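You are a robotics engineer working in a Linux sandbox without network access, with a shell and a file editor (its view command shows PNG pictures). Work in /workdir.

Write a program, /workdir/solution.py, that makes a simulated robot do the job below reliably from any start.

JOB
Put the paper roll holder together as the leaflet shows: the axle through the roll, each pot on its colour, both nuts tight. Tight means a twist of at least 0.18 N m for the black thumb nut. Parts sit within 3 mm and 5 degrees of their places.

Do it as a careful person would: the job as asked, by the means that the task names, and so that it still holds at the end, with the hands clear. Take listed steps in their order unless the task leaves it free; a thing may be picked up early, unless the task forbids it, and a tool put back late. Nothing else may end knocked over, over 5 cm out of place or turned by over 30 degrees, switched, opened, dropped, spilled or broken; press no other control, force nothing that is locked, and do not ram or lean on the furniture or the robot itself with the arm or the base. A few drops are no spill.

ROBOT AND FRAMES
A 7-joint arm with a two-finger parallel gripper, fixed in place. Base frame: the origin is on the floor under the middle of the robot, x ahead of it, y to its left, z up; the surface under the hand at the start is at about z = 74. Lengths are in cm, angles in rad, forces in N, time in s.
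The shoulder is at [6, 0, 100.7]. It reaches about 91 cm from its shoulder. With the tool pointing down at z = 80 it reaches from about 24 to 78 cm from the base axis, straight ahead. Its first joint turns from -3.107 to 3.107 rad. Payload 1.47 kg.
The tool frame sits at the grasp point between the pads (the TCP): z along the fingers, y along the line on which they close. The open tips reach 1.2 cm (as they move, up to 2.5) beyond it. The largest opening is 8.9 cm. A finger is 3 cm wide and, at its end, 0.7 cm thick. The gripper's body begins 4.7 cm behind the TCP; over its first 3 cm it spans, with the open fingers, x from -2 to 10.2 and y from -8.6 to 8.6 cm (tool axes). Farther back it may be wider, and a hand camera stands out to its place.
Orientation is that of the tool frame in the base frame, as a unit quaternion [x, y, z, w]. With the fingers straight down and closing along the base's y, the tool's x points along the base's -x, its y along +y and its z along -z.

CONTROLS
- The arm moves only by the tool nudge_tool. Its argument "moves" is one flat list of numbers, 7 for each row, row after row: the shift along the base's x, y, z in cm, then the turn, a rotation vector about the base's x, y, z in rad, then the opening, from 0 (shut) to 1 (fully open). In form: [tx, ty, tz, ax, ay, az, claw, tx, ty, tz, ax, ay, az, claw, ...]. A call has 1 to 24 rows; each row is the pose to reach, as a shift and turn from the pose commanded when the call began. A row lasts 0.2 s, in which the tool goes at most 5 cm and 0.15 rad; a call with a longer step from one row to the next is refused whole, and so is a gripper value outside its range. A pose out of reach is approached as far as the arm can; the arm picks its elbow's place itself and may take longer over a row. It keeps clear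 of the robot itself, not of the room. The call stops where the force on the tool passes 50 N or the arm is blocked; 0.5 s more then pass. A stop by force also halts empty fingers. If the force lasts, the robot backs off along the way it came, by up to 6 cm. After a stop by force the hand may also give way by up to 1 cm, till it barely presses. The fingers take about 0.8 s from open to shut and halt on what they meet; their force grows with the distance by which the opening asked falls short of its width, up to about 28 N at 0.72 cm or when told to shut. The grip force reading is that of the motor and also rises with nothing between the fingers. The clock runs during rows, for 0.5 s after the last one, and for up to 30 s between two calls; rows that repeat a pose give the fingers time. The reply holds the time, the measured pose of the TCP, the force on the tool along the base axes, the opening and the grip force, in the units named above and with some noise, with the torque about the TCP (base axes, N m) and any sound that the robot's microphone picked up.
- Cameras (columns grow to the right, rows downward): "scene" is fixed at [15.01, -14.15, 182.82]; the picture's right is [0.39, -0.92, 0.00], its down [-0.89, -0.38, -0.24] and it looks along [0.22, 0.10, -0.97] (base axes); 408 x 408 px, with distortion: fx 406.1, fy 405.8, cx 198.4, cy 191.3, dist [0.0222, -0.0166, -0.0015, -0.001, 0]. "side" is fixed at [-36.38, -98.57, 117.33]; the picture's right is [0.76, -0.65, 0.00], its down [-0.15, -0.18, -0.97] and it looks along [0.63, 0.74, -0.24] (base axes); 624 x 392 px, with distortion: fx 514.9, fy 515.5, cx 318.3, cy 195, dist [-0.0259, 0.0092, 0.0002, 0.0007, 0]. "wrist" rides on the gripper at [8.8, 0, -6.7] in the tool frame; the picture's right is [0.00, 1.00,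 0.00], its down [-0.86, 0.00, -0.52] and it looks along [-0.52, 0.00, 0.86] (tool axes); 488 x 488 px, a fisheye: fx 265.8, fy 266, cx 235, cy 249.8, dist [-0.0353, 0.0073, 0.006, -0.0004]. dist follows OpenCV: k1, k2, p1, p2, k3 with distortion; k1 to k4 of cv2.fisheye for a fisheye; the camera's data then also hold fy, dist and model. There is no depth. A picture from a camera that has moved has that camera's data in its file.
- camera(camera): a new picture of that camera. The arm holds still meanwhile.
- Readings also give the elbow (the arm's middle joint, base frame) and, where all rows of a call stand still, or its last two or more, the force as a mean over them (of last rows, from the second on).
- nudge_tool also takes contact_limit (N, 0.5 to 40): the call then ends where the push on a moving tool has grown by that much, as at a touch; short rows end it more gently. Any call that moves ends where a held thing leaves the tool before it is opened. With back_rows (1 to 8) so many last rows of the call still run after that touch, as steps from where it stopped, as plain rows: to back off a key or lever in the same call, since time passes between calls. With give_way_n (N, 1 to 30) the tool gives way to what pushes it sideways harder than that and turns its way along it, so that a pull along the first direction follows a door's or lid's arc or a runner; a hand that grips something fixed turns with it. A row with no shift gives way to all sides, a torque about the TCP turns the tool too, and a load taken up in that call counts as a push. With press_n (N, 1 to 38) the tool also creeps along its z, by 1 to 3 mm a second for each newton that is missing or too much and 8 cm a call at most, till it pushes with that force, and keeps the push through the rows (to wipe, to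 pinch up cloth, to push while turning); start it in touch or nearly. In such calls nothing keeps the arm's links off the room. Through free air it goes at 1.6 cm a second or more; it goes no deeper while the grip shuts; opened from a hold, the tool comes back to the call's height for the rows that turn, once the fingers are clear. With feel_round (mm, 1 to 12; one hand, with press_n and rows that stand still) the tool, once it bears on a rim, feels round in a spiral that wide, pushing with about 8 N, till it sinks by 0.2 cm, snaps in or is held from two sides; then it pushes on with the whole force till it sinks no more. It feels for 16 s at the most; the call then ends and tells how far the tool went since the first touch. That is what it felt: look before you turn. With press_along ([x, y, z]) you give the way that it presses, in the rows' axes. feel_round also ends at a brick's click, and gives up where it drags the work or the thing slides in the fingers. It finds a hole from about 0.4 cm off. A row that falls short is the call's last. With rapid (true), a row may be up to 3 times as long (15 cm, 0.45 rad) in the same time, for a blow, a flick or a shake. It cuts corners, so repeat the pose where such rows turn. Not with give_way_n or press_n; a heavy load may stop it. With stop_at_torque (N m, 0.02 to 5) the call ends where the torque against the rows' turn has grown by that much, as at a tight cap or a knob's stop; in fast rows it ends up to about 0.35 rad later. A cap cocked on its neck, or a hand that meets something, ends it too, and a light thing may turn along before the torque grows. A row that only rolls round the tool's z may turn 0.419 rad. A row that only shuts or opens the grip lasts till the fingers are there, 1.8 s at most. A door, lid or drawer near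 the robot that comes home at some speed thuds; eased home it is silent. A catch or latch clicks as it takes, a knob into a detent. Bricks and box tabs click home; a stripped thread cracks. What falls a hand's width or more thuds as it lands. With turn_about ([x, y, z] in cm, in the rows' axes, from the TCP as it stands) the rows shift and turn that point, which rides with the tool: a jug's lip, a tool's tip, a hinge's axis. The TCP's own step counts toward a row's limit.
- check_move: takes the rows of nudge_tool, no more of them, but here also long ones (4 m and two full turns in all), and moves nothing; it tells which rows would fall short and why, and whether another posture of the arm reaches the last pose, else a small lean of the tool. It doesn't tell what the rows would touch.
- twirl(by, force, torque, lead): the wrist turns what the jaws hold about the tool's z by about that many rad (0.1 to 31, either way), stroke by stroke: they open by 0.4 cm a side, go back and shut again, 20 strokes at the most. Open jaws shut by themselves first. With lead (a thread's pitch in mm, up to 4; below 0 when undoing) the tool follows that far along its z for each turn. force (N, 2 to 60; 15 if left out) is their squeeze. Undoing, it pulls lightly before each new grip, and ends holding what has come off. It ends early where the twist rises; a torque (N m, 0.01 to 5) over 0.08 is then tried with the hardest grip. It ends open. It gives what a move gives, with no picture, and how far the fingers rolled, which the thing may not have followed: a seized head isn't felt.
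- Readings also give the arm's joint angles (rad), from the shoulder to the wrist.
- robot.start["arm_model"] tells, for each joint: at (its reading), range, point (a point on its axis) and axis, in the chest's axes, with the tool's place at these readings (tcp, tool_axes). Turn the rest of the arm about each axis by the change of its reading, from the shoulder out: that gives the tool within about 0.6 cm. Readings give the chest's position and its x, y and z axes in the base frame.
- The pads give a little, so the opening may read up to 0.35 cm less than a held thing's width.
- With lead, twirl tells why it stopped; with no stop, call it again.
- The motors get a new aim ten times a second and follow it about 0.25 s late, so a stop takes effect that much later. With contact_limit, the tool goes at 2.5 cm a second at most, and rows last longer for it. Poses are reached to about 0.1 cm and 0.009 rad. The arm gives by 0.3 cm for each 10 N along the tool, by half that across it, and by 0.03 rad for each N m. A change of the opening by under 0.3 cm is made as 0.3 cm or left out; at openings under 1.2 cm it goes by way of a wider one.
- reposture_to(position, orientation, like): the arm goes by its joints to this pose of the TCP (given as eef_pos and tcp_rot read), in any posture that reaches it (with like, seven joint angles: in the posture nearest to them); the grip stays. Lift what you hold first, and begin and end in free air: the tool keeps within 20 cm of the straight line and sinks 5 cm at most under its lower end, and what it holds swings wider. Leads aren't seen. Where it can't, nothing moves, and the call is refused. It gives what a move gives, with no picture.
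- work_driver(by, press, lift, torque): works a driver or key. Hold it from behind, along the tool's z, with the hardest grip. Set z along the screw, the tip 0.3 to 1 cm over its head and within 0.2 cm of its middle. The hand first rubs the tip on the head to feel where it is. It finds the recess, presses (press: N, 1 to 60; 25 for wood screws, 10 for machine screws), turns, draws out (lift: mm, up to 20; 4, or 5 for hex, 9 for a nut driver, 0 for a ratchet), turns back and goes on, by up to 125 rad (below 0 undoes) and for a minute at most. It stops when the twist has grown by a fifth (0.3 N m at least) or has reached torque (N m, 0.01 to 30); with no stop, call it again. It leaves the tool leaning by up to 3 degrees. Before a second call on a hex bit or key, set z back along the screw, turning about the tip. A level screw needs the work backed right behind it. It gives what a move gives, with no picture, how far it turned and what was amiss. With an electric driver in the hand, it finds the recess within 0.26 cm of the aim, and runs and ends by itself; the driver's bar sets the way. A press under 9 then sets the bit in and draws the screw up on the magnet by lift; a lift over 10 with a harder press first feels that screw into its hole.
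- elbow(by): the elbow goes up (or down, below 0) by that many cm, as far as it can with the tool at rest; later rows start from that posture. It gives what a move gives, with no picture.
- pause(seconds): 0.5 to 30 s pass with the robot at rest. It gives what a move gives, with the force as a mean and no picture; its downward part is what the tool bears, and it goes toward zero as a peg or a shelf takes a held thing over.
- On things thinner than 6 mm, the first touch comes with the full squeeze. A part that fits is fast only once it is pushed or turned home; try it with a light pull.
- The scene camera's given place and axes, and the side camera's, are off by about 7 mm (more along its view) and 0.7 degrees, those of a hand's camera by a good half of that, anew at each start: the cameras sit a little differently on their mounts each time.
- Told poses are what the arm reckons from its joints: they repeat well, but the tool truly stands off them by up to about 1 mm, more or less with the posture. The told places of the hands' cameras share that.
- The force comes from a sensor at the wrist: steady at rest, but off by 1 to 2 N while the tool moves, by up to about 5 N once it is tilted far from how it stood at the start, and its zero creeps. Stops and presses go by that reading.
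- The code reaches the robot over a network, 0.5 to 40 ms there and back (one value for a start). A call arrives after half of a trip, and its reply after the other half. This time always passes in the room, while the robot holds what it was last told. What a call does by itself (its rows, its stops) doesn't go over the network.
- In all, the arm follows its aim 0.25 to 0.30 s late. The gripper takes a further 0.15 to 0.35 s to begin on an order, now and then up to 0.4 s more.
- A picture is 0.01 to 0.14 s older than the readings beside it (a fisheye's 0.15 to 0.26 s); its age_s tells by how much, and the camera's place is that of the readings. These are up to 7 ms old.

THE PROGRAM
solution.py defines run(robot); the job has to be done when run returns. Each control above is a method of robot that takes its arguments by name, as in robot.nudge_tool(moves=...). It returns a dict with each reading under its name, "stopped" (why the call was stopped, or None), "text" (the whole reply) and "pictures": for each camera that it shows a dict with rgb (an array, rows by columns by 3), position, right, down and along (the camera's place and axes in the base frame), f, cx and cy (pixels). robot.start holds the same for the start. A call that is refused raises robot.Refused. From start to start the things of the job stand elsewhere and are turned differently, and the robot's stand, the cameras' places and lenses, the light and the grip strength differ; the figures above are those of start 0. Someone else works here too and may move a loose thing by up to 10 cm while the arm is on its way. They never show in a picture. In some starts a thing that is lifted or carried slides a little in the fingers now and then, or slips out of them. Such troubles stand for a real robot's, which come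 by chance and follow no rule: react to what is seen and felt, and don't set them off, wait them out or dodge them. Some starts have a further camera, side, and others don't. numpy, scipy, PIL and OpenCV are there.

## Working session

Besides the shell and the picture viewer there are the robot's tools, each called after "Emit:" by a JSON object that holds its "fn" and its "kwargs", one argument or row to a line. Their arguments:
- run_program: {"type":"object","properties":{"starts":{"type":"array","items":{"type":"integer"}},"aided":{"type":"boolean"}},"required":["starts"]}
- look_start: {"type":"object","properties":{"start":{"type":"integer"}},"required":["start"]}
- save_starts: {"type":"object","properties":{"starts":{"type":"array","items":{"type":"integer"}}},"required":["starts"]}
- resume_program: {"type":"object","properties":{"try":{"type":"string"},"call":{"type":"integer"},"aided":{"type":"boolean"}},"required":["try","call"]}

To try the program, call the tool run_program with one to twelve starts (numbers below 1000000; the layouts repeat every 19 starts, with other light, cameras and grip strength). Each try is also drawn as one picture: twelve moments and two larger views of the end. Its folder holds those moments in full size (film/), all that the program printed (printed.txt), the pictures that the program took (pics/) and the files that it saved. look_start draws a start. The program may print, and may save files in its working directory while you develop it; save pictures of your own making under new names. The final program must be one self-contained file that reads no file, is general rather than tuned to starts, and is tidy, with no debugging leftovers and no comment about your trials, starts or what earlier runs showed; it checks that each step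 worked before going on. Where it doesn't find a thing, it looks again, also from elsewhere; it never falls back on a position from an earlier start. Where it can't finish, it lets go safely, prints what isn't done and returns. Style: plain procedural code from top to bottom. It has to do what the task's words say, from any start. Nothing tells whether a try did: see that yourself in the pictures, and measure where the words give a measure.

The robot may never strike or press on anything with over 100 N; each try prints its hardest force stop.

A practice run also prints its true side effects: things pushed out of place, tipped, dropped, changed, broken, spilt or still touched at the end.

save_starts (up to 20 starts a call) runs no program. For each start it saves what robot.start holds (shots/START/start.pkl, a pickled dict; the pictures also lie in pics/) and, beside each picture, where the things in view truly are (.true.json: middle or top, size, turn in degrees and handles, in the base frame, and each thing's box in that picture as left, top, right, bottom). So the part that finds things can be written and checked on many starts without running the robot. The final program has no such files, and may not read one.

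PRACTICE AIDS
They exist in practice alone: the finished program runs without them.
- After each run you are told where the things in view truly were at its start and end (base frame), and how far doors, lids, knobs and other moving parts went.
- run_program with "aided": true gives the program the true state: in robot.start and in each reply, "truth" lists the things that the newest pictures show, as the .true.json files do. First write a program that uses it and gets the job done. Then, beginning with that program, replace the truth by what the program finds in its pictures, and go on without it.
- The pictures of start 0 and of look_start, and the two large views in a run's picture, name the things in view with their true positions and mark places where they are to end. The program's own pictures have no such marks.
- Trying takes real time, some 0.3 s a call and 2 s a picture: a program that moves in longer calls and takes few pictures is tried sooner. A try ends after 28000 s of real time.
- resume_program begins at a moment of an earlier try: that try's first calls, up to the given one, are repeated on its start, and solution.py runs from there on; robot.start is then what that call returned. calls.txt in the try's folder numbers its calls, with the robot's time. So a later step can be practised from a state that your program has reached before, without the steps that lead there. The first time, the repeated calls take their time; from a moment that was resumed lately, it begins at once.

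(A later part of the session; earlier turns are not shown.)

```bash
cd /workdir; ls; wc -l src/*.py; cat mk.sh; cat src/s1_base.py
```

```text
col.py
col2.py
dev.py
e1.py
e2.py
e3.py
e4.py
ed.py
explib.py
geo.py
kin.py
lay.py
m1.py
m2.py
m3.py
m4.py
meas.py
mk.sh
mont.py
o1.txt
o2.txt
pics
runs
shots
solution.py
src
src_016
start0
t1.py
t10.py
t11.py
t12.py
t13.py
t14.py
t15.py
t16.py
t17.py
t18.py
t19.py
t2.py
t20.py
t3.py
t4.py
t5.py
t6.py
t7.py
t8.py
t9.py
v
    34 src/c1.py
    70 src/hooks.py
     8 src/m2.py
    31 src/m3.py
    19 src/m4.py
    12 src/m5.py
    56 src/mech.py
    51 src/mlib.py
   337 src/s1_base.py
   184 src/s2_arm.py
   274 src/s3_vision.py
   225 src/s4_find.py
   185 src/s5_look.py
   266 src/s6_handle.py
   322 src/s7_job.py
  2074 total
#!/bin/bash
cd /workdir
cat src/s[1-9]_*.py src/hooks.py > solution.py
if [ -n "$1" ]; then python3 - "$1" <<'PY' >> solution.py
import sys,pickle,base64
b=base64.b64encode(open(sys.argv[1],'rb').read()).decode()
print('''import base64
_S=pickle.loads(base64.b64decode(%r))
def survey():
    places.update(_S['places']); held.update(_S['held']); state.update(_S['state']); state['aim']=tool_pose()
'''%b)
PY
fi
python3 -c "import ast;ast.parse(open('solution.py').read())"
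"""Puts the paper roll holder together: pots, cheeks, roll on its axle, guide bar, thumb nuts.

Lengths are in cm, angles in rad, and a pose is a 4 x 4 matrix in the robot's base frame.
Each thing has a small model. It is found by its colour in the hand camera's pictures and
then measured by fitting the model's edges to the edges in the pictures.
"""
from contextlib import suppress
from functools import lru_cache
from itertools import islice, product

import cv2
import numpy as np
from scipy.spatial import ConvexHull
from scipy.spatial.transform import Rotation

X, Y, Z = np.eye(3)
PI = np.pi

# The kit. Places on the base are counted from the middle of its top.
BASE_THICK, BOARD_THICK = 2.3, 1.8
RECESS_X = {"red": -10.5, "yellow": -3.5, "green": 3.5, "blue": 10.5}
RECESS_Y, RECESS_DEPTH = 7.6, 1.0
SLOT_X, SLOT_DEPTH, BOARD_SLOT_DEPTH = 12.0, 1.5, 1.2
STUD_X, STUD_Y, STUD_HEIGHT, WASHER = 12.6, -8.8, 2.0, 0.08
POT_RADIUS, POT_HEIGHT = 2.5, 5.6
CHEEK_THICK, CHEEK_WIDTH, CHEEK_HEIGHT, NOTCH_DEPTH = 1.6, 5.6, 8.6, 3.0
ROLL_RADIUS, CORE_RADIUS, ROLL_LENGTH = 2.8, 1.0, 21.0
AXLE_RADIUS, AXLE_LENGTH = 0.8, 23.8
BAR_LENGTH, BAR_WIDTH, BAR_THICK = 28.0, 2.2, 1.0
NUT_RADIUS, NUT_HEIGHT, NUT_PITCH, NUT_TRAVEL = 1.38, 1.3, 0.1, 0.6

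POTS = [colour + " pot" for colour in RECESS_X]
CHEEKS = ["first cheek", "second cheek"]
NUTS = ["first nut", "second nut"]
SUPPORTS = ["base", "roll board", "parts board"]
PAINTS = ["red", "yellow", "green", "blue", "teal", "wood", "white", "dark", "edge"]

# The robot, and the table's height until it has been measured.
TABLE = 74.0
FULL_OPENING = 8.9
TIP_GIVE = 0.07
SHOULDER = np.array([6.0, 0.0, 100.7])
CAMERA_POST = np.array([-8.3, 17.5])
WRIST_BEHIND = 24.7

state = {}      # the robot, its last reading, the pose and opening last asked for, and so on
places = {}     # name -> pose of each thing that is known and not in the hand
held = {}       # name -> pose in the tool frame of what the hand carries


class Stuck(Exception):
    """A step cannot go on."""


# ---------------------------------------------------------------- poses

def shift(x=0.0, y=0.0, z=0.0):
    pose = np.eye(4)
    pose[:3, 3] = x, y, z
    return pose


def turn(vector):
    """The pose that turns by a rotation vector."""
    pose = np.eye(4)
    pose[:3, :3] = cv2.Rodrigues(np.array(vector, float))[0]
    return pose


def turn_of(pose):
    return Rotation.from_matrix(pose[:3, :3]).as_rotvec()


def moved(pose, step, spin=(0, 0, 0)):
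    """The pose shifted, and turned about its own origin, in the axes of its parent frame."""
    result = turn(spin) @ pose
    result[:3, 3] = pose[:3, 3] + step
    return result


def between(start, end, share):
    return moved(start, share * (end - start)[:3, 3], share * turn_of(end @ inverse(start)))


def inverse(pose):
    return np.linalg.inv(pose)


def carry(pose, points):
    return np.asarray(points, float) @ pose[:3, :3].T + pose[:3, 3]


def length(vectors):
    return np.linalg.norm(vectors, axis=-1)


def unit(vectors):
    return vectors / (length(vectors)[..., None] + 1e-12)


def wrap(angle):
    return (angle + PI) % (2 * PI) - PI


def heading(vector):
    return np.arctan2(vector[1], vector[0])


def bearing(pose):
    return heading(pose[:3, 3] - SHOULDER)


def gap(one, other):
    return length((one - other)[:3, 3])


def tool_down(yaw, tilt=0.0):
    """Fingers down with the camera towards yaw; a tilt swings the fingers that way too."""
    return turn(yaw * Z) @ turn(PI * X) @ turn(tilt * Y)


# ---------------------------------------------------------------- models
# An edge sample is a row: point, tangent, the normals of its two faces, sort, paint.
# A sharp edge shows wherever one of its faces does, a round one only in the outline,
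# and a rough one serves only to bring the model near. A mouth, and the outline of a
# black thing, must be darker inside than outside.

ROUGH, ROUND, SHARP, MOUTH, BLACK = range(5)


def circle(radius, x=0.0, y=0.0, corners=36):
    angles = np.arange(corners) * 2 * PI / corners
    return np.c_[x + radius * np.cos(angles), y + radius * np.sin(angles)]


def rectangle(along, across, x=0.0, y=0.0):
    return np.array([(-1, -1), (1, -1), (1, 1), (-1, 1)]) * (along / 2, across / 2) + (x, y)


def edge(start, end, one, other, spacing, sort=SHARP, paint=None):
    start, end = np.array(start, float), np.array(end, float)
    count = max(1, round(length(end - start) / spacing))
    points = start + (np.arange(count)[:, None] + 0.5) / count * (end - start)
    rest = np.r_[unit(end - start), one, other, sort, PAINTS.index(paint) if paint else -1]
    return np.c_[points, np.tile(rest, (count, 1))]


def sides(profile):
    """Start, end and outward normal of each side of an anticlockwise profile."""
    ends = np.roll(profile, -1, axis=0)
    return [(a, b, unit(np.array([b[1] - a[1], a[0] - b[0], 0]))) for a, b in zip(profile, ends)]


def rim(profile, z, spacing, up=1.0, inward=0.0, sort=SHARP):
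    """The rim of an opening in a flat face, seen from the side that up and inward point to."""
    return np.vstack([edge((*a, z), (*b, z), up * Z - inward * out, up * Z - inward * out, spacing, sort)
                      for a, b, out in sides(profile)])


def patch(profile, z, paint):
    """The outline of a flat patch of paint."""
    return np.vstack([edge((*a, z), (*b, z), Z + 0.1 * out, 0.1 * out - Z, 1.0, ROUGH, paint)
                      for a, b, out in sides(profile)])


def placed(edges, frame):
    directions = edges[:, 3:12].reshape(-1, 3) @ frame[:3, :3].T
    return np.c_[carry(frame, edges[:, :3]), directions.reshape(-1, 9), edges[:, 12:]]


def planes_of(corners):
    return np.unique(ConvexHull(corners).equations.round(4), axis=0)


def prism(profile, low, high, paint, spacing, frame=np.eye(4), more=()):
    """The model of a convex prism along z, with further edges, all turned by frame."""
    walls = sides(profile)
    edges, sort = list(more), SHARP if len(walls) < 9 else ROUND
    for (a, b, out), before in zip(walls, walls[-1:] + walls):
        edges.append(edge((*a, high), (*b, high), Z, out, spacing, SHARP, paint))
        edges.append(edge((*a, low), (*b, low), -Z, out, spacing, SHARP, paint))
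        edges.append(edge((*a, low), (*a, high), before[2], out, spacing, sort, paint))
    edges = placed(np.vstack(edges), frame)
    corners = carry(frame, [(*corner, z) for corner in profile for z in (low, high)])
    cloud = np.vstack([corners, edges[:, :3]])
    cloud = cloud[np.unique((cloud / 0.6).round(), axis=0, return_index=True)[1]]
    return {"edges": edges, "solids": [planes_of(corners)], "corners": corners, "cloud": cloud,
            "paint": paint, "radius": length(corners).max()}


def cylinder(radius, height, chamfers, paint, spacing, frame=np.eye(4), more=()):
    """The model of a cylinder along z with a chamfer at each end, of which only the outline counts."""
    walls, more = sides(circle(1.0, corners=48 if radius > 1 else 24)), list(more)
    for (side, chamfer), (a, b, out) in product(zip((-1, 1), chamfers), walls):
        slope = unit(out + side * Z)
        for size, back, face in ((radius, chamfer, out), (radius - chamfer, 0, side * Z)):
            z = side * (height / 2 - back)
            more.append(edge((*size * a, z), (*size * b, z), slope, face, spacing, ROUND, paint))
    model = prism(circle(radius, corners=len(walls)), -height / 2, height / 2, paint, spacing, frame, more)
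    model["edges"] = model["edges"][model["edges"][:, 12] != SHARP]
    return model


def base_model():
    more = []
    for colour, x in RECESS_X.items():
        disc = circle(2.19, x, RECESS_Y)
        more += [rim(circle(2.55, x, RECESS_Y), 0, 0.5), patch(disc, -0.9, colour),
                 rim(disc, -0.9, 0.5, 0.2, 0.9)]
    for side in (-1, 1):
        more += [rim(rectangle(1.63, 5.63, side * SLOT_X), 0, 0.35),
                 rim(circle(0.92, side * STUD_X, STUD_Y, 24), WASHER, 0.5)]
    model = prism(rectangle(32, 23), -BASE_THICK, 0, "wood", 0.9, more=more)
    model["edges"][model["edges"][:, 2] < -1.1, 12] = ROUGH
    for side in (-1, 1):
        stud = prism(circle(0.3, side * STUD_X, STUD_Y, 8), 0, STUD_HEIGHT, None, 1.0)
        model["solids"] += stud["solids"]
    return model


def cheek_model():
    """Its notch opens upwards and to +x."""
    top, face, back = CHEEK_HEIGHT / 2, CHEEK_THICK / 2, -0.15
    half = [(CHEEK_WIDTH / 2, -top), (CHEEK_WIDTH / 2, top - 0.8), (2.2, top)]
    profile = np.array(half + [(-y, z) for y, z in half[::-1]])
    model = prism(profile, -face, face, "teal", 0.3, turn(2 * PI / 3 * unit(X + Y + Z)))
    x, y, z = model["edges"][:, :3].T
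    floor = top - NOTCH_DEPTH
    notch = [edge((back, -1.2, top), (back, 1.2, top), Z, Z, 0.15),
             edge((face, -0.84, floor), (face, 0.84, floor), X, X, 0.2)]
    for side in (-1, 1):
        notch += [edge((back, side * 1.2, top), (face, side * 1.2, top), Z, Z, 0.15),
                  edge((face, side * 0.84, floor), (face, side * 0.84, top - 0.85), X, X, 0.2)]
    model["edges"] = np.vstack([model["edges"][~((x > 0) & (abs(y) < 1.3) & (z > 0))]] + notch)
    return model


def make_models():
    mouth = [rim(circle(2.2, corners=80), POT_HEIGHT / 2, 0.5, sort=MOUTH)]
    core = [rim(circle(CORE_RADIUS)[::side], side * ROLL_LENGTH / 2, 0.5, side, sort=MOUTH) for side in (-1, 1)]
    holes = [rim(circle(0.36, x, 0, 16), side * BAR_THICK / 2, 0.5, side)
             for x in (-STUD_X, STUD_X) for side in (-1, 1)]
    bore = [rim(circle(0.33, corners=12), side * NUT_HEIGHT / 2, 0.5, side) for side in (-1, 1)]
    board = prism(rectangle(30, 25), -BOARD_THICK, 0, "wood", 1.0)
    wedge = np.array([(-9.65, 0), (9.65, 0), (0, 26.5)])
    models = {
        "base": base_model(), "roll board": board, "parts board": board,
        "leaflet": prism(wedge, -21, 21, "white", 1.0, turn(PI / 2 * X)),
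        "roll": prism(circle(ROLL_RADIUS, corners=48), -ROLL_LENGTH / 2, ROLL_LENGTH / 2, "white", 0.5,
                      turn(PI / 2 * Y), core),
        "axle": cylinder(AXLE_RADIUS, AXLE_LENGTH, (0.2, 0.2), "wood", 0.3, turn(PI / 2 * Y)),
        "bar": prism(rectangle(BAR_LENGTH, BAR_WIDTH), -BAR_THICK / 2, BAR_THICK / 2, "teal", 0.4, more=holes),
    }
    front = models["leaflet"]["edges"][models["leaflet"]["edges"][:, 0] < 0.01]
    models["leaflet"].update(edges=front, cloud=front[:, :3])
    for colour in RECESS_X:
        models[colour + " pot"] = cylinder(POT_RADIUS, POT_HEIGHT, (0.2, 0.03), colour, 0.3, more=mouth)
    for cheek, nut in zip(CHEEKS, NUTS):
        models[cheek] = cheek_model()
        models[nut] = prism(circle(NUT_RADIUS), -NUT_HEIGHT / 2, NUT_HEIGHT / 2, "dark", 0.25, more=bore)
    return models


MODELS = make_models()


def kind_of(name):
    return name.split()[-1]


def round_axis(name):
    return {"pot": Z, "nut": Z, "roll": X, "axle": X}.get(kind_of(name))


@lru_cache(maxsize=None)
def symmetries(name):
    """The turns that leave a thing as it was; those about a round thing's axis come in steps."""
    halves = [0 * X] + {"nut": [X], "roll": [Z], "axle": [Z], "bar": [X, Y, Z]}.get(kind_of(name), [])
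    spins = [0 * X] if round_axis(name) is None else [step * PI / 12 * round_axis(name) for step in range(24)]
    return np.array([turn(PI * half) @ turn(spin) for half in halves for spin in spins])


def tip_reach(opening):
    """How far the finger tips reach beyond the TCP at an opening."""
    return np.sqrt(5.5 ** 2 - (3.5465 - (FULL_OPENING - opening) / 2) ** 2) - 3.004


@lru_cache(maxsize=None)
def hand_parts(opening):
    """Surface points of the hand's convex parts in the tool frame; the finger blades come first."""
    inner, tip = opening / 2, tip_reach(opening)
    elbow = max(inner + 4.2, 6.3)
    finger = [((-1.5, 1.5, inner, inner + 0.7, tip), (-1.5, 1.5, inner, inner + 1.3, tip - 3.9), 0.5),
              ((-1.5, 1.5, inner, inner + 1.6, tip - 3.9), (-1.5, 1.5, inner, inner + 3.3, tip - 5.8), 0.9),
              ((-1.5, 1.5, inner, inner + 3.3, tip - 5.8), (-1.5, 1.5, 1.0, elbow, -6.5), 1.2),
              ((-1.5, 1.5, 1.0, elbow, -6.5), (-1.5, 1.5, 1.0, elbow, -8.5), 1.5)]
    body = [((-2.7, 2.7, -5.3, 5.3, -4.7), (-3.75, 3.75, -4.5, 4.5, -15.0), 1.4),
            ((7.2, 10.2, -1.7, 1.7, -5.3), (7.2, 11.8, -1.7, 1.7, -8.2), 1.0),
            ((3.0, 11.8, -1.7, 1.7, -8.2), (3.0, 11.0, -1.7, 1.7, -12.0), 1.8),
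            ((-5.6, -3.0, -2.0, 2.0, -7.5), (-5.6, -3.0, -2.0, 2.0, -12.5), 1.8),
            ((-4.0, 4.0, -4.0, 4.0, -15.0), (-4.5, 4.5, -4.5, 4.5, -29.0), 3.0)]
    parts = []
    for (front, back, spacing), side in list(product(finger, (1, -1))) + list(product(body, (1,))):
        sizes = (front[1] - front[0], back[3] - back[2], front[4] - back[4])
        grid = np.array(list(product(*[np.linspace(0, 1, 2 + int(abs(size) / spacing)) for size in sizes])))
        a, b, c = grid[((grid == 0) | (grid == 1)).any(axis=1)].T
        x0, x1, y0, y1, z = (np.array(front) + c[:, None] * (np.array(back) - front)).T
        parts.append(np.c_[x0 + a * (x1 - x0), side * (y0 + b * (y1 - y0)), z])
    return parts


def hand_cloud(opening):
    return np.vstack(hand_parts(round(opening, 1)))


def distance_to(name, pose, points):
    """Distance of each point from a thing; below zero inside it, and rather too small than too great."""
    local = carry(inverse(pose), points)
    corners = MODELS[name]["corners"]
    rough = np.maximum(local - corners.max(axis=0), corners.min(axis=0) - local).max(axis=1)
    near = rough < 4
    if near.any():
        rough[near] = np.min([(local[near] @ planes[:, :3].T + planes[:, 3]).max(axis=1)
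                              for planes in MODELS[name]["solids"]], axis=0)
    return rough


def clearance(points, but=()):
    """The least distance from the points to the table and the known things; the leaflet counts as nearer."""
    least = points[:, 2].min() - state["table"]
    low = points[points[:, 2] < state["table"] + 16]
    for name, pose in places.items():
        if name == "leaflet":
            least = min(least, distance_to(name, pose, points).min() - 0.7)
        elif name not in but and len(low):
            least = min(least, distance_to(name, pose, low).min())
    return least
```

```bash
cd /workdir; cat src/s2_*.py; cat src/s3_*.py
```

```text
# ---------------------------------------------------------------- the arm

def arm_at(joints):
    """Each joint's place and axis, and the tool's pose, at these joint angles."""
    model, chain = state["arm"], state["chest"]
    points, axes = [], []
    for point, axis, angle, start in zip(model["point"], model["axis"], joints, model["at"]):
        points.append(chain[:3, :3] @ point + chain[:3, 3])
        axes.append(chain[:3, :3] @ axis)
        joint = turn(np.multiply(axis, angle - start))
        joint[:3, 3] = point - joint[:3, :3] @ point
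        chain = chain @ joint
    tool = shift(*model["tcp"])
    tool[:3, :3] = np.transpose(model["tool_axes"])
    return np.array(points), np.array(axes), chain @ tool


def solve_arm(pose, joints):
    """Joint angles near the given ones, with the same third one, that give a tool pose; or None."""
    joints = np.array(joints, float)
    for _ in range(30):
        points, axes, tool = arm_at(joints)
        error = np.r_[(pose - tool)[:3, 3] / 30, turn_of(pose @ inverse(tool))]
        if abs(error).max() < 1e-3:
            return joints
        jacobian = np.vstack([np.cross(axes, tool[:3, 3] - points).T / 30, axes.T])
        jacobian[:, 2] = 0
        step = np.linalg.solve(jacobian.T @ jacobian + 1e-3 * np.eye(7), jacobian.T @ error)
        joints += step * min(1, 0.5 / abs(step).max())
    return None


def within_reach(pose):
    wrist = carry(pose, -WRIST_BEHIND * Z)
    return 24 < length(wrist - SHOULDER) < 71 and length((wrist - SHOULDER)[:2]) > 17


def posture_for(pose):
    """Joint angles for a tool pose, elbow up, off the joints' ends and the camera's post; or None."""
    if not within_reach(pose):
        return None
    spare = np.array([0.15, 0.15, 0.15, 0.07, 0.15, 0.15, 0.2])
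    low, high = np.transpose(state["arm"]["range"]) + (spare, -spare)
    first = bearing(pose @ shift(z=-WRIST_BEHIND))
    for swivel in (0.0, -0.4, 0.4, -0.8, 0.8):
        joints = solve_arm(pose, [first, 0.2, swivel, 1.6, 0.0, 1.2, first - heading(pose[:3, 1]) - PI / 2])
        if joints is None:
            return None
        joints[6] = wrap(joints[6])
        if length(arm_at(joints)[0][3, :2] - CAMERA_POST) > 13:
            return joints if (joints > low).all() and (joints < high).all() else None
    return None


def tool_pose():
    """The tool's pose as last measured."""
    pose = shift(*state["reading"]["eef_pos"])
    pose[:3, :3] = Rotation.from_quat(state["reading"]["tcp_rot"]).as_matrix()
    return pose


def command(control, aim, **arguments):
    """Runs one of the robot's controls; aim is where it should leave the tool, if that is known."""
    reading = getattr(state["robot"], control)(**arguments)
    state["reading"] = reading
    state["aim"] = tool_pose()
    if aim is not None and not reading["stopped"] and gap(aim, state["aim"]) < 0.6:
        state["aim"] = aim
    if held and "left the tool" in (reading["stopped"] or ""):
        state["reading"] = state["robot"].pause(seconds=1.0)
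        raise Stuck("the %s slipped out of the fingers" % next(iter(held)))
    return reading["stopped"]


def follow(poses, **options):
    """Sends one row for each tool pose; gives why the robot stopped, or None."""
    start, rows = state["aim"], []
    for pose in poses:
        rows += [*(pose - start)[:3, 3], *turn_of(pose @ inverse(start)), state["opening"] / FULL_OPENING]
    return command("nudge_tool", poses[-1], moves=[float(value) for value in rows], **options)


def move(pose, step=3.0, **options):
    """Moves the tool in a straight line, step cm a row; gives why the robot stopped, or None."""
    start = state["aim"]
    count = int(max(gap(pose, start) / step, length(turn_of(pose @ inverse(start))) / 0.12)) + 1
    poses = [between(start, pose, (row + 1) / count) for row in range(count)]
    for first in range(0, count, 24):
        stopped = follow(poses[first:first + 24], **options)
        if stopped:
            return stopped
    return None


def move_by(step, rate=3.0, **options):
    return move(moved(state["aim"], step), rate, **options)


def set_opening(opening):
    """Opens or shuts the fingers; gives the opening that they then have."""
    state["opening"] = float(np.clip(opening, 0, FULL_OPENING))
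    follow([state["aim"]] * 2)
    return state["reading"]["opening"]


def room_at(pose, but=()):
    """Clearance of the hand and its load with the tool at a pose."""
    clouds = [hand_cloud(state["reading"]["opening"])]
    clouds += [carry(grip, MODELS[name]["cloud"]) for name, grip in held.items()]
    return clearance(carry(pose, np.vstack(clouds)), but)


def room_along(start, end):
    """Clearance along a straight move, which may be as tight as it likes next to its start."""
    count = int(gap(start, end) / 1.5) + 1
    allowed = max(0.0, 1.5 - room_at(start))
    return min(room_at(between(start, end, share)) + allowed for share in np.linspace(0, 1, count + 1)[1:])


def lifted(pose, height, pull):
    """The pose raised until hand and load are height above the table, and drawn in towards the robot."""
    clouds = [hand_cloud(state["reading"]["opening"])]
    clouds += [carry(grip, MODELS[name]["cloud"]) for name, grip in held.items()]
    rise = max(0.0, state["table"] + height - carry(pose, np.vstack(clouds))[:, 2].min())
    outward = (pose[:3, 3] - SHOULDER) * (1, 1, 0)
    return moved(pose, rise * Z - unit(outward) * min(pull, max(0.0, length(outward) - 38)))


def find_way(goal):
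    """The lowest free way to a pose: up, across by the joints, and down. None if there is none."""
    heights = (5, 7, 9, 11, 14, 19, 30) if held else (12, 19, 30)
    ways = sorted(product(heights, (0, 8, 16, 28), (0, 8, 16, 28)), key=lambda way: way[0] + 0.3 * (way[1] + way[2]))
    legs = {}
    for height, *pulls in ways:
        for end, (pose, pull) in enumerate(zip((state["aim"], goal), pulls)):
            if (end, height, pull) not in legs:
                via = lifted(pose, height, pull)
                joints = posture_for(via) if end else solve_arm(via, state["reading"]["joint angles"])
                free = joints is not None and room_at(via) > 1.4 and room_along(pose, via) > 1.2
                legs[end, height, pull] = (via, joints) if free else None
        first, last = legs[0, height, pulls[0]], legs[1, height, pulls[1]]
        if first and last:
            count = int(abs((last[1] - first[1]) * (3, 3, 2, 3, 1, 1, 0.8)).max() / 0.1) + 2
            if all(room_at(arm_at(joints)[2]) > 1.4 for joints in np.linspace(first[1], last[1], count)):
                return first, last
    return None


def swing(pose, joints):
    """Goes to a pose by the joints, or straight if the robot refuses that."""
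    try:
        return command("reposture_to", pose, position=pose[:3, 3].tolist(), like=joints.tolist(),
                       orientation=Rotation.from_matrix(pose[:3, :3]).as_quat().tolist())
    except state["robot"].Refused:
        return move(pose)


def travel(goal):
    """Takes the tool to a pose in free air; tells whether it got there."""
    way = find_way(goal)
    if way is None:
        return False
    (start, first), (end, last) = way
    if gap(start, state["aim"]) > 0.3 and move(start):
        return False
    count = int(abs((last - first) * (1, 1, 1, 1, 0.5, 0.5, 0.2)).max() / 0.55) + 1
    for joints in np.linspace(first, last, count + 1)[1:-1]:
        if swing(arm_at(joints)[2], joints):
            return False
    if swing(end, last) or (gap(end, goal) > 0.01 and move(goal)):
        return False
    return gap(tool_pose(), goal) < 0.6


def begin(robot):
    chest = shift(*robot.start["chest position"])
    chest[:3, :3] = np.transpose(robot.start["chest axes"])
    state.update(robot=robot, reading=robot.start, arm=robot.start["arm_model"], chest=chest,
                 opening=FULL_OPENING, table=TABLE, mount=np.eye(4), calibrated=False, casts=[],
                 mounted=[], holes=[], misses=[], homes={}, threaded=False, hangs=0, tight=[])
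    state["aim"] = tool_pose()
    state["eye"] = inverse(tool_pose()) @ camera_pose(robot.start["pictures"]["wrist"])


# ---------------------------------------------------------------- pictures

def camera_pose(picture):
    """A camera's pose as the robot tells it."""
    pose = shift(*picture["position"])
    pose[:3, :3] = np.transpose([picture["right"], picture["down"], picture["along"]])
    return pose


def camera_of(view):
    """The hand camera's pose for a picture, with the measured error of its mount taken out."""
    return view["told"] @ state["mount"]


def project(view, points):
    """Pixels of points in the hand camera's fisheye picture."""
    camera = camera_of(view)
    local = (points - camera[:3, 3]) @ camera[:3, :3]
    radius = np.hypot(local[..., 0], local[..., 1]) + 1e-9
    angle = np.minimum(np.arctan2(radius, local[..., 2]), 1.4)
    scale = angle * np.polyval(view["lens"], angle * angle) / radius
    return local[..., :2] * scale[..., None] * view["focal"] + view["centre"]


def sample(image, pixels):
    """An image's values between its pixels; zero outside it."""
    flat = pixels.reshape(-1, 2)
    grid = np.resize(flat, (len(flat) // 1024 + 1, 1024, 2)).astype(np.float32)
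    values = cv2.remap(image, grid, None, cv2.INTER_LINEAR)
    return values.reshape(-1, *image.shape[2:])[:len(flat)].reshape(*pixels.shape[:-1], *image.shape[2:])


def ramp(values, zero, one):
    return np.clip((values - zero) / (one - zero), 0, 1)


def paint_maps(view, rgb):
    """For each paint, how well each pixel matches it, after taking out the colour cast."""
    free = view["free"] > 0.5
    soft = cv2.GaussianBlur(rgb, (0, 0), 0.8) + 1
    pixels = soft[free & (soft.max(axis=2) > 40) & (soft.max(axis=2) < 240)][::5]
    chroma, cast = np.log(pixels / pixels.mean(axis=1, keepdims=True)), np.zeros(3)
    for tolerance in (0.3, 0.15):
        grey = np.ptp(chroma - cast, axis=1) < tolerance
        if grey.sum() > 100:
            cast = np.median(chroma[grey], axis=0)
    state["casts"].append(cast)
    gain = np.exp(-np.median(state["casts"], axis=0)).astype(np.float32)
    hue, strength, light = cv2.split(cv2.cvtColor(soft * gain, cv2.COLOR_RGB2HSV))
    hue = (hue + 60) % 360 - 60
    strength *= ramp(light, 6, 16)

    def band(low, high, least):
        return (ramp(hue, low - 3, low + 3) * ramp(hue, high + 3, high - 3)
                * ramp(strength, least - 0.06, least + 0.06))

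    yellow = band(34, 72, 0.38) * ramp(strength + 0.02 * (hue - 40), 0.58, 0.7)
    greyness = ramp(strength, 0.3, 0.16)
    level = np.log(light + 8)
    size = int(np.clip(2.2 * view["focal"][0] / max(camera_of(view)[2, 3] - state["table"], 8), 7, 61)) | 1
    hollow = cv2.morphologyEx(level, cv2.MORPH_BLACKHAT, np.ones((size, size)))
    wood = band(19, 62, 0.2) * (1 - yellow)
    white = ramp(strength, 0.24, 0.14) * ramp(light / np.percentile(light[free], 97), 0.5, 0.75)
    white = cv2.morphologyEx(cv2.erode(white, np.ones((3, 3))), cv2.MORPH_CLOSE, np.ones((2 * size + 1,) * 2))
    slope = np.hypot(*[length(cv2.Sobel(np.log(soft + 12), -1, *order)) for order in ((1, 0), (0, 1))])
    maps = [band(-25, 17, 0.33), yellow, band(80, 148, 0.32), band(207, 255, 0.32), band(150, 200, 0.28), wood,
            white, ramp(hollow, 0.08, 0.5) * np.maximum(greyness, ramp(light, 45, 25)),
            ramp(slope / np.median(slope[free]), 2.0, 6.0)]
    return {paint: image.astype(np.float32) for paint, image in zip(PAINTS, maps)}


def make_view(picture, tool, opening):
    view = {"told": camera_pose(picture), "tool": tool, "lens": np.r_[picture["dist"][::-1], 1],
            "focal": np.array([picture["f"], picture["fy"]]), "centre": np.array([picture["cx"], picture["cy"]])}
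    rgb = picture["rgb"].astype(np.float32)
    rows, columns = np.indices(rgb.shape[:2])
    free = np.hypot(columns - picture["cx"], rows - picture["cy"]) < 0.97 * picture["f"]
    free = (free & (rows < picture["cy"] + 0.57 * picture["f"])).astype(np.uint8)
    for part in hand_parts(round(opening, 1))[:8]:
        hull = cv2.convexHull(project(view, carry(tool, part)).astype(np.int32))
        cv2.fillConvexPoly(free, hull, 0)
    margin = 7 if state["calibrated"] else 41
    view["free"] = cv2.erode(free, np.ones((margin, margin)), borderValue=1).astype(np.float32)
    view["free"][:3], view["free"][:, :3], view["free"][:, -3:] = 0, 0, 0
    view["paints"] = paint_maps(view, rgb)
    view["image"] = cv2.GaussianBlur(np.sqrt(rgb + 10), (0, 0), 0.6)
    view["grain"] = np.median(length(np.diff(view["image"], axis=1))[view["free"][:, 1:] > 0]) + 0.02
    return view


def take_view():
    """A picture of the hand camera, once the arm has come to rest."""
    state["reading"] = state["robot"].pause(seconds=0.5)
    picture = state["robot"].camera(camera="wrist")["pictures"]["wrist"]
    return make_view(picture, tool_pose(), state["reading"]["opening"])


def known_in(view):
    """Poses of the things on the table and in the hand when a picture was taken."""
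    return {**places, **{name: view["tool"] @ grip for name, grip in held.items()}}


def unhidden(eye, points, things, but):
    """Which points none of the things hides from an eye."""
    seen, sights = np.ones(len(points), bool), points - eye
    for name, pose in things.items():
        centre = pose[:3, 3] - eye
        share = np.clip(sights @ centre / (sights * sights).sum(axis=1), 0, 1)
        near = seen & (length(share[:, None] * sights - centre) < MODELS[name]["radius"])
        if name in but or not near.any():
            continue
        planes = MODELS[name]["solids"][0]
        start = planes[:, :3] @ carry(inverse(pose), eye) + planes[:, 3] + (0.2 if name in SUPPORTS else -0.05)
        rate = sights[near] @ pose[:3, :3] @ planes[:, :3].T + 1e-9
        cross = -start / rate
        seen[near] = (np.where(rate < 0, cross, 0).max(axis=1).clip(0)
                      > np.where(rate > 0, cross, 1).min(axis=1).clip(None, 1))
    return seen


def in_sight(view, points, but):
    """Which points show in a picture, as far as the hand and the other known things tell."""
    seen = sample(view["free"], project(view, points)) > 0.99
    seen[seen] = unhidden(camera_of(view)[:3, 3], points[seen], known_in(view), but)
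    return seen


def edges_in(view, name, pose, by_paint):
    """The model's edge samples that show in a picture, with their pixels and outward pixel normals."""
    edges = MODELS[name]["edges"].copy()
    sights = carry(inverse(pose), camera_of(view)[:3, 3]) - edges[:, :3]
    one, other = (sights * edges[:, 6:9]).sum(axis=1) > 0, (sights * edges[:, 9:12]).sum(axis=1) > 0
    edges[(one != other) & (edges[:, 13] == PAINTS.index("dark")), 12] = BLACK
    if by_paint:
        edges = edges[(one != other) & (edges[:, 13] >= 0)]
    else:
        edges = edges[((edges[:, 12] >= SHARP) & (one | other)) | ((edges[:, 12] == ROUND) & (one != other))]
    edges = placed(edges, pose)
    edges = edges[in_sight(view, edges[:, :3], [name])]
    points = edges[:, :3]
    pixels = project(view, points)
    along = unit(project(view, points + 0.01 * edges[:, 3:6]) - pixels)
    normals = along[:, ::-1] * (1, -1)
    outward = project(view, points + 0.01 * (edges[:, 6:9] + edges[:, 9:12])) - pixels
    normals *= np.where(((outward * normals).sum(axis=1) < 0) | (edges[:, 12] == MOUTH), -1, 1)[:, None]
    return edges, pixels, normals


def peaks(response, offsets, reach):
    """For each row the offset and the height of its best peak, nearer ones being preferred."""
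    before, middle, after = response[:, :-2], response[:, 1:-1], response[:, 2:]
    tops = middle * (middle >= before) * (middle >= after)
    best = np.arange(len(tops)), (tops * np.exp(-(offsets[1:-1] / reach) ** 2)).argmax(axis=1)
    bend = np.minimum(before[best] - 2 * middle[best] + after[best], -1e-9)
    fraction = np.clip(0.5 * (before[best] - after[best]) / bend, -1, 1)
    return offsets[1:-1][best[1]] + fraction * (offsets[1] - offsets[0]), tops[best]


def paint_steps(view, edges, pixels, normals, reach):
    """Where along each normal the thing's paint ends, and how clearly."""
    offsets = np.arange(-14, 15) * max(reach / 9, 0.5)
    lines = pixels[:, None] + offsets[:, None] * normals[:, None]
    profile = np.zeros(lines.shape[:2])
    for paint in np.unique(edges[:, 13]):
        profile[edges[:, 13] == paint] = sample(view["paints"][PAINTS[int(paint)]], lines[edges[:, 13] == paint])
    sums = np.cumsum(profile, axis=1)
    response = (2 * sums[:, 4:-4] - sums[:, :-8] - sums[:, 8:]) / 4
    free = sample(view["free"], lines) > 0.99
    response *= free[:, 2:-6] & free[:, 7:-1]
    offset, height = peaks(response, offsets[4:-4] + (offsets[1] - offsets[0]) / 2, 1.5 * reach)
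    return offset, ramp(height, 0.15, 0.6)


def picture_steps(view, edges, pixels, normals, reach):
    """Where along each normal the picture has an edge, and how clearly."""
    offsets = np.arange(-reach - 1.5, reach + 1.6, 0.375)
    lines = pixels[:, None] + offsets[:, None] * normals[:, None]
    along = (normals[:, ::-1] * (1, -1))[:, None]
    profile = sum(sample(view["image"], lines + side * along) for side in (-1.5, -0.5, 0.5, 1.5)) / 4
    steps = profile[:, 4:] - profile[:, :-4]
    steps[edges[:, 12] >= MOUTH] = steps[edges[:, 12] >= MOUTH].clip(0)
    offset, height = peaks(length(steps), offsets[2:-2], reach)
    return offset, ramp(height / view["grain"], 1.5, 4.0)


def pixels_per_cm(view, pose):
    return view["focal"][0] / max(gap(camera_of(view), pose), 8)


def constraints(view, name, pose, reach, by_paint):
    """Edge points, how a shift of each moves it across its edge in pixels, the offsets found and weights."""
    edges, pixels, normals = edges_in(view, name, pose, by_paint)
    points = edges[:, :3]
    offset, clear = (paint_steps if by_paint else picture_steps)(view, edges, pixels, normals, reach)
    slopes = np.stack([((project(view, points + 0.01 * axis) - pixels) * normals).sum(axis=1) * 100
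                       for axis in (X, Y, Z)], axis=1)
    scale = max(0.4, reach / (2 if by_paint else 3.5))
    return points, slopes, offset, clear / (1 + (offset / scale) ** 2) / (2.5 * scale) ** 2


def stages(view, name, pose, rough):
    """The reach in pixels of each round of a fit, and whether it goes by paint; rough is the doubt in cm."""
    scale = pixels_per_cm(view, pose)
    by_paint = rough >= 1 and kind_of(name) not in ("nut", "axle")
    coarse = [(max(3.0, share * rough * scale), by_paint) for share in (1, 1, 0.6, 0.35, 0.2) if share * rough > 0.25]
    return coarse + [(max(reach, cm * scale), False) for reach, cm in ((3, 0.25), (2, 0.15), (1.5, 0.1), (1.5, 0.07))]


def fit(name, guess, views, doubt, rough, frame=np.eye(4)):
    """The pose near a guess at which a model's edges best match the pictures.

    doubt tells how far the guess may be off: three shifts and three turns, in the axes of frame.
    """
    axes = np.kron(np.eye(2), frame[:3, :3])
    prior = axes @ np.diag(1 / np.square(doubt)) @ axes.T
    pose = guess
    for rounds in zip(*[stages(view, name, guess, rough) for view in views]):
        matrix = prior + np.diag([2.0] * 3 + [2.0 * MODELS[name]["radius"] ** 2] * 3)
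        pull = prior @ np.r_[(guess - pose)[:3, 3], turn_of(guess @ inverse(pose))]
        for view, (reach, by_paint) in zip(views, rounds):
            points, slopes, offset, weight = constraints(view, name, pose, reach, by_paint)
            rows = np.c_[slopes, np.cross(points - pose[:3, 3], slopes)]
            matrix += rows.T @ (weight[:, None] * rows)
            pull += rows.T @ (weight * offset)
        step = np.linalg.solve(matrix, pull)
        pose = moved(pose, step[:3], step[3:])
    return pose


def agreement(name, pose, views):
    """The share of a model's edges that the pictures bear out, and their number less those they don't."""
    cloud = MODELS[name]["cloud"]
    inside = carry(pose, 0.7 * cloud[::len(cloud) // 40 + 1] + 0.3 * cloud.mean(axis=0))
    good, count, painted = 0.0, 0, [0.0]
    plain = kind_of(name) in ("base", "nut", "axle", "roll")
    for view in views:
        near = max(0.9, 0.07 * pixels_per_cm(view, pose))
        edges, pixels, normals = edges_in(view, name, pose, False)
        offset, clear = picture_steps(view, edges, pixels, normals, 1.5 * near)
        good += (clear * ramp(abs(offset), 1.5 * near, 0.5 * near)).sum()
        count += len(edges)
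        if not plain:
            pixels = project(view, inside[in_sight(view, inside, [name])])
            painted += list(sample(view["paints"][MODELS[name]["paint"]], pixels))
    paint = 1.0 if plain else ramp(np.mean(painted), 0.1, 0.55)
    return paint * good / max(count, 40), paint * good - 0.45 * count


def calibrate(views, rough, height_doubt=1.0):
    """Fits the base and the error of the camera's mount together, and with them the table's height."""
    first = places["base"]
    slack = np.zeros((len(views), 3))
    prior = 1 / np.square([3, 3, height_doubt, 0.002, 0.002, 0.1] + [0.7] * 3 + [0.012] * 3 + [0.03] * slack.size)
    for rounds in zip(*[stages(view, "base", first, rough) for view in views]):
        base = places["base"]
        matrix = np.diag(prior)
        pull = prior * np.r_[(first - base)[:3, 3], turn_of(first @ inverse(base)),
                             -state["mount"][:3, 3], -turn_of(state["mount"]), -slack.ravel()]
        for index, (view, (reach, by_paint)) in enumerate(zip(views, rounds)):
            points, slopes, offset, weight = constraints(view, "base", moved(base, slack[index]), reach, by_paint)
            camera = camera_of(view)
            rows = np.zeros((len(points), len(prior)))
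            rows[:, :12] = np.c_[slopes, np.cross(points - base[:3, 3], slopes), -slopes @ view["told"][:3, :3],
                                 -np.cross(points - camera[:3, 3], slopes) @ view["told"][:3, :3]]
            rows[:, 12 + 3 * index:15 + 3 * index] = slopes
            matrix += rows.T @ (weight[:, None] * rows)
            pull += rows.T @ (weight * offset)
        step = np.linalg.solve(matrix, pull)
        places["base"] = moved(base, step[:3], step[3:6])
        state["mount"] = moved(state["mount"], step[6:9], step[9:12])
        slack += step[12:].reshape(-1, 3)
    state["table"] = places["base"][2, 3] - BASE_THICK
```

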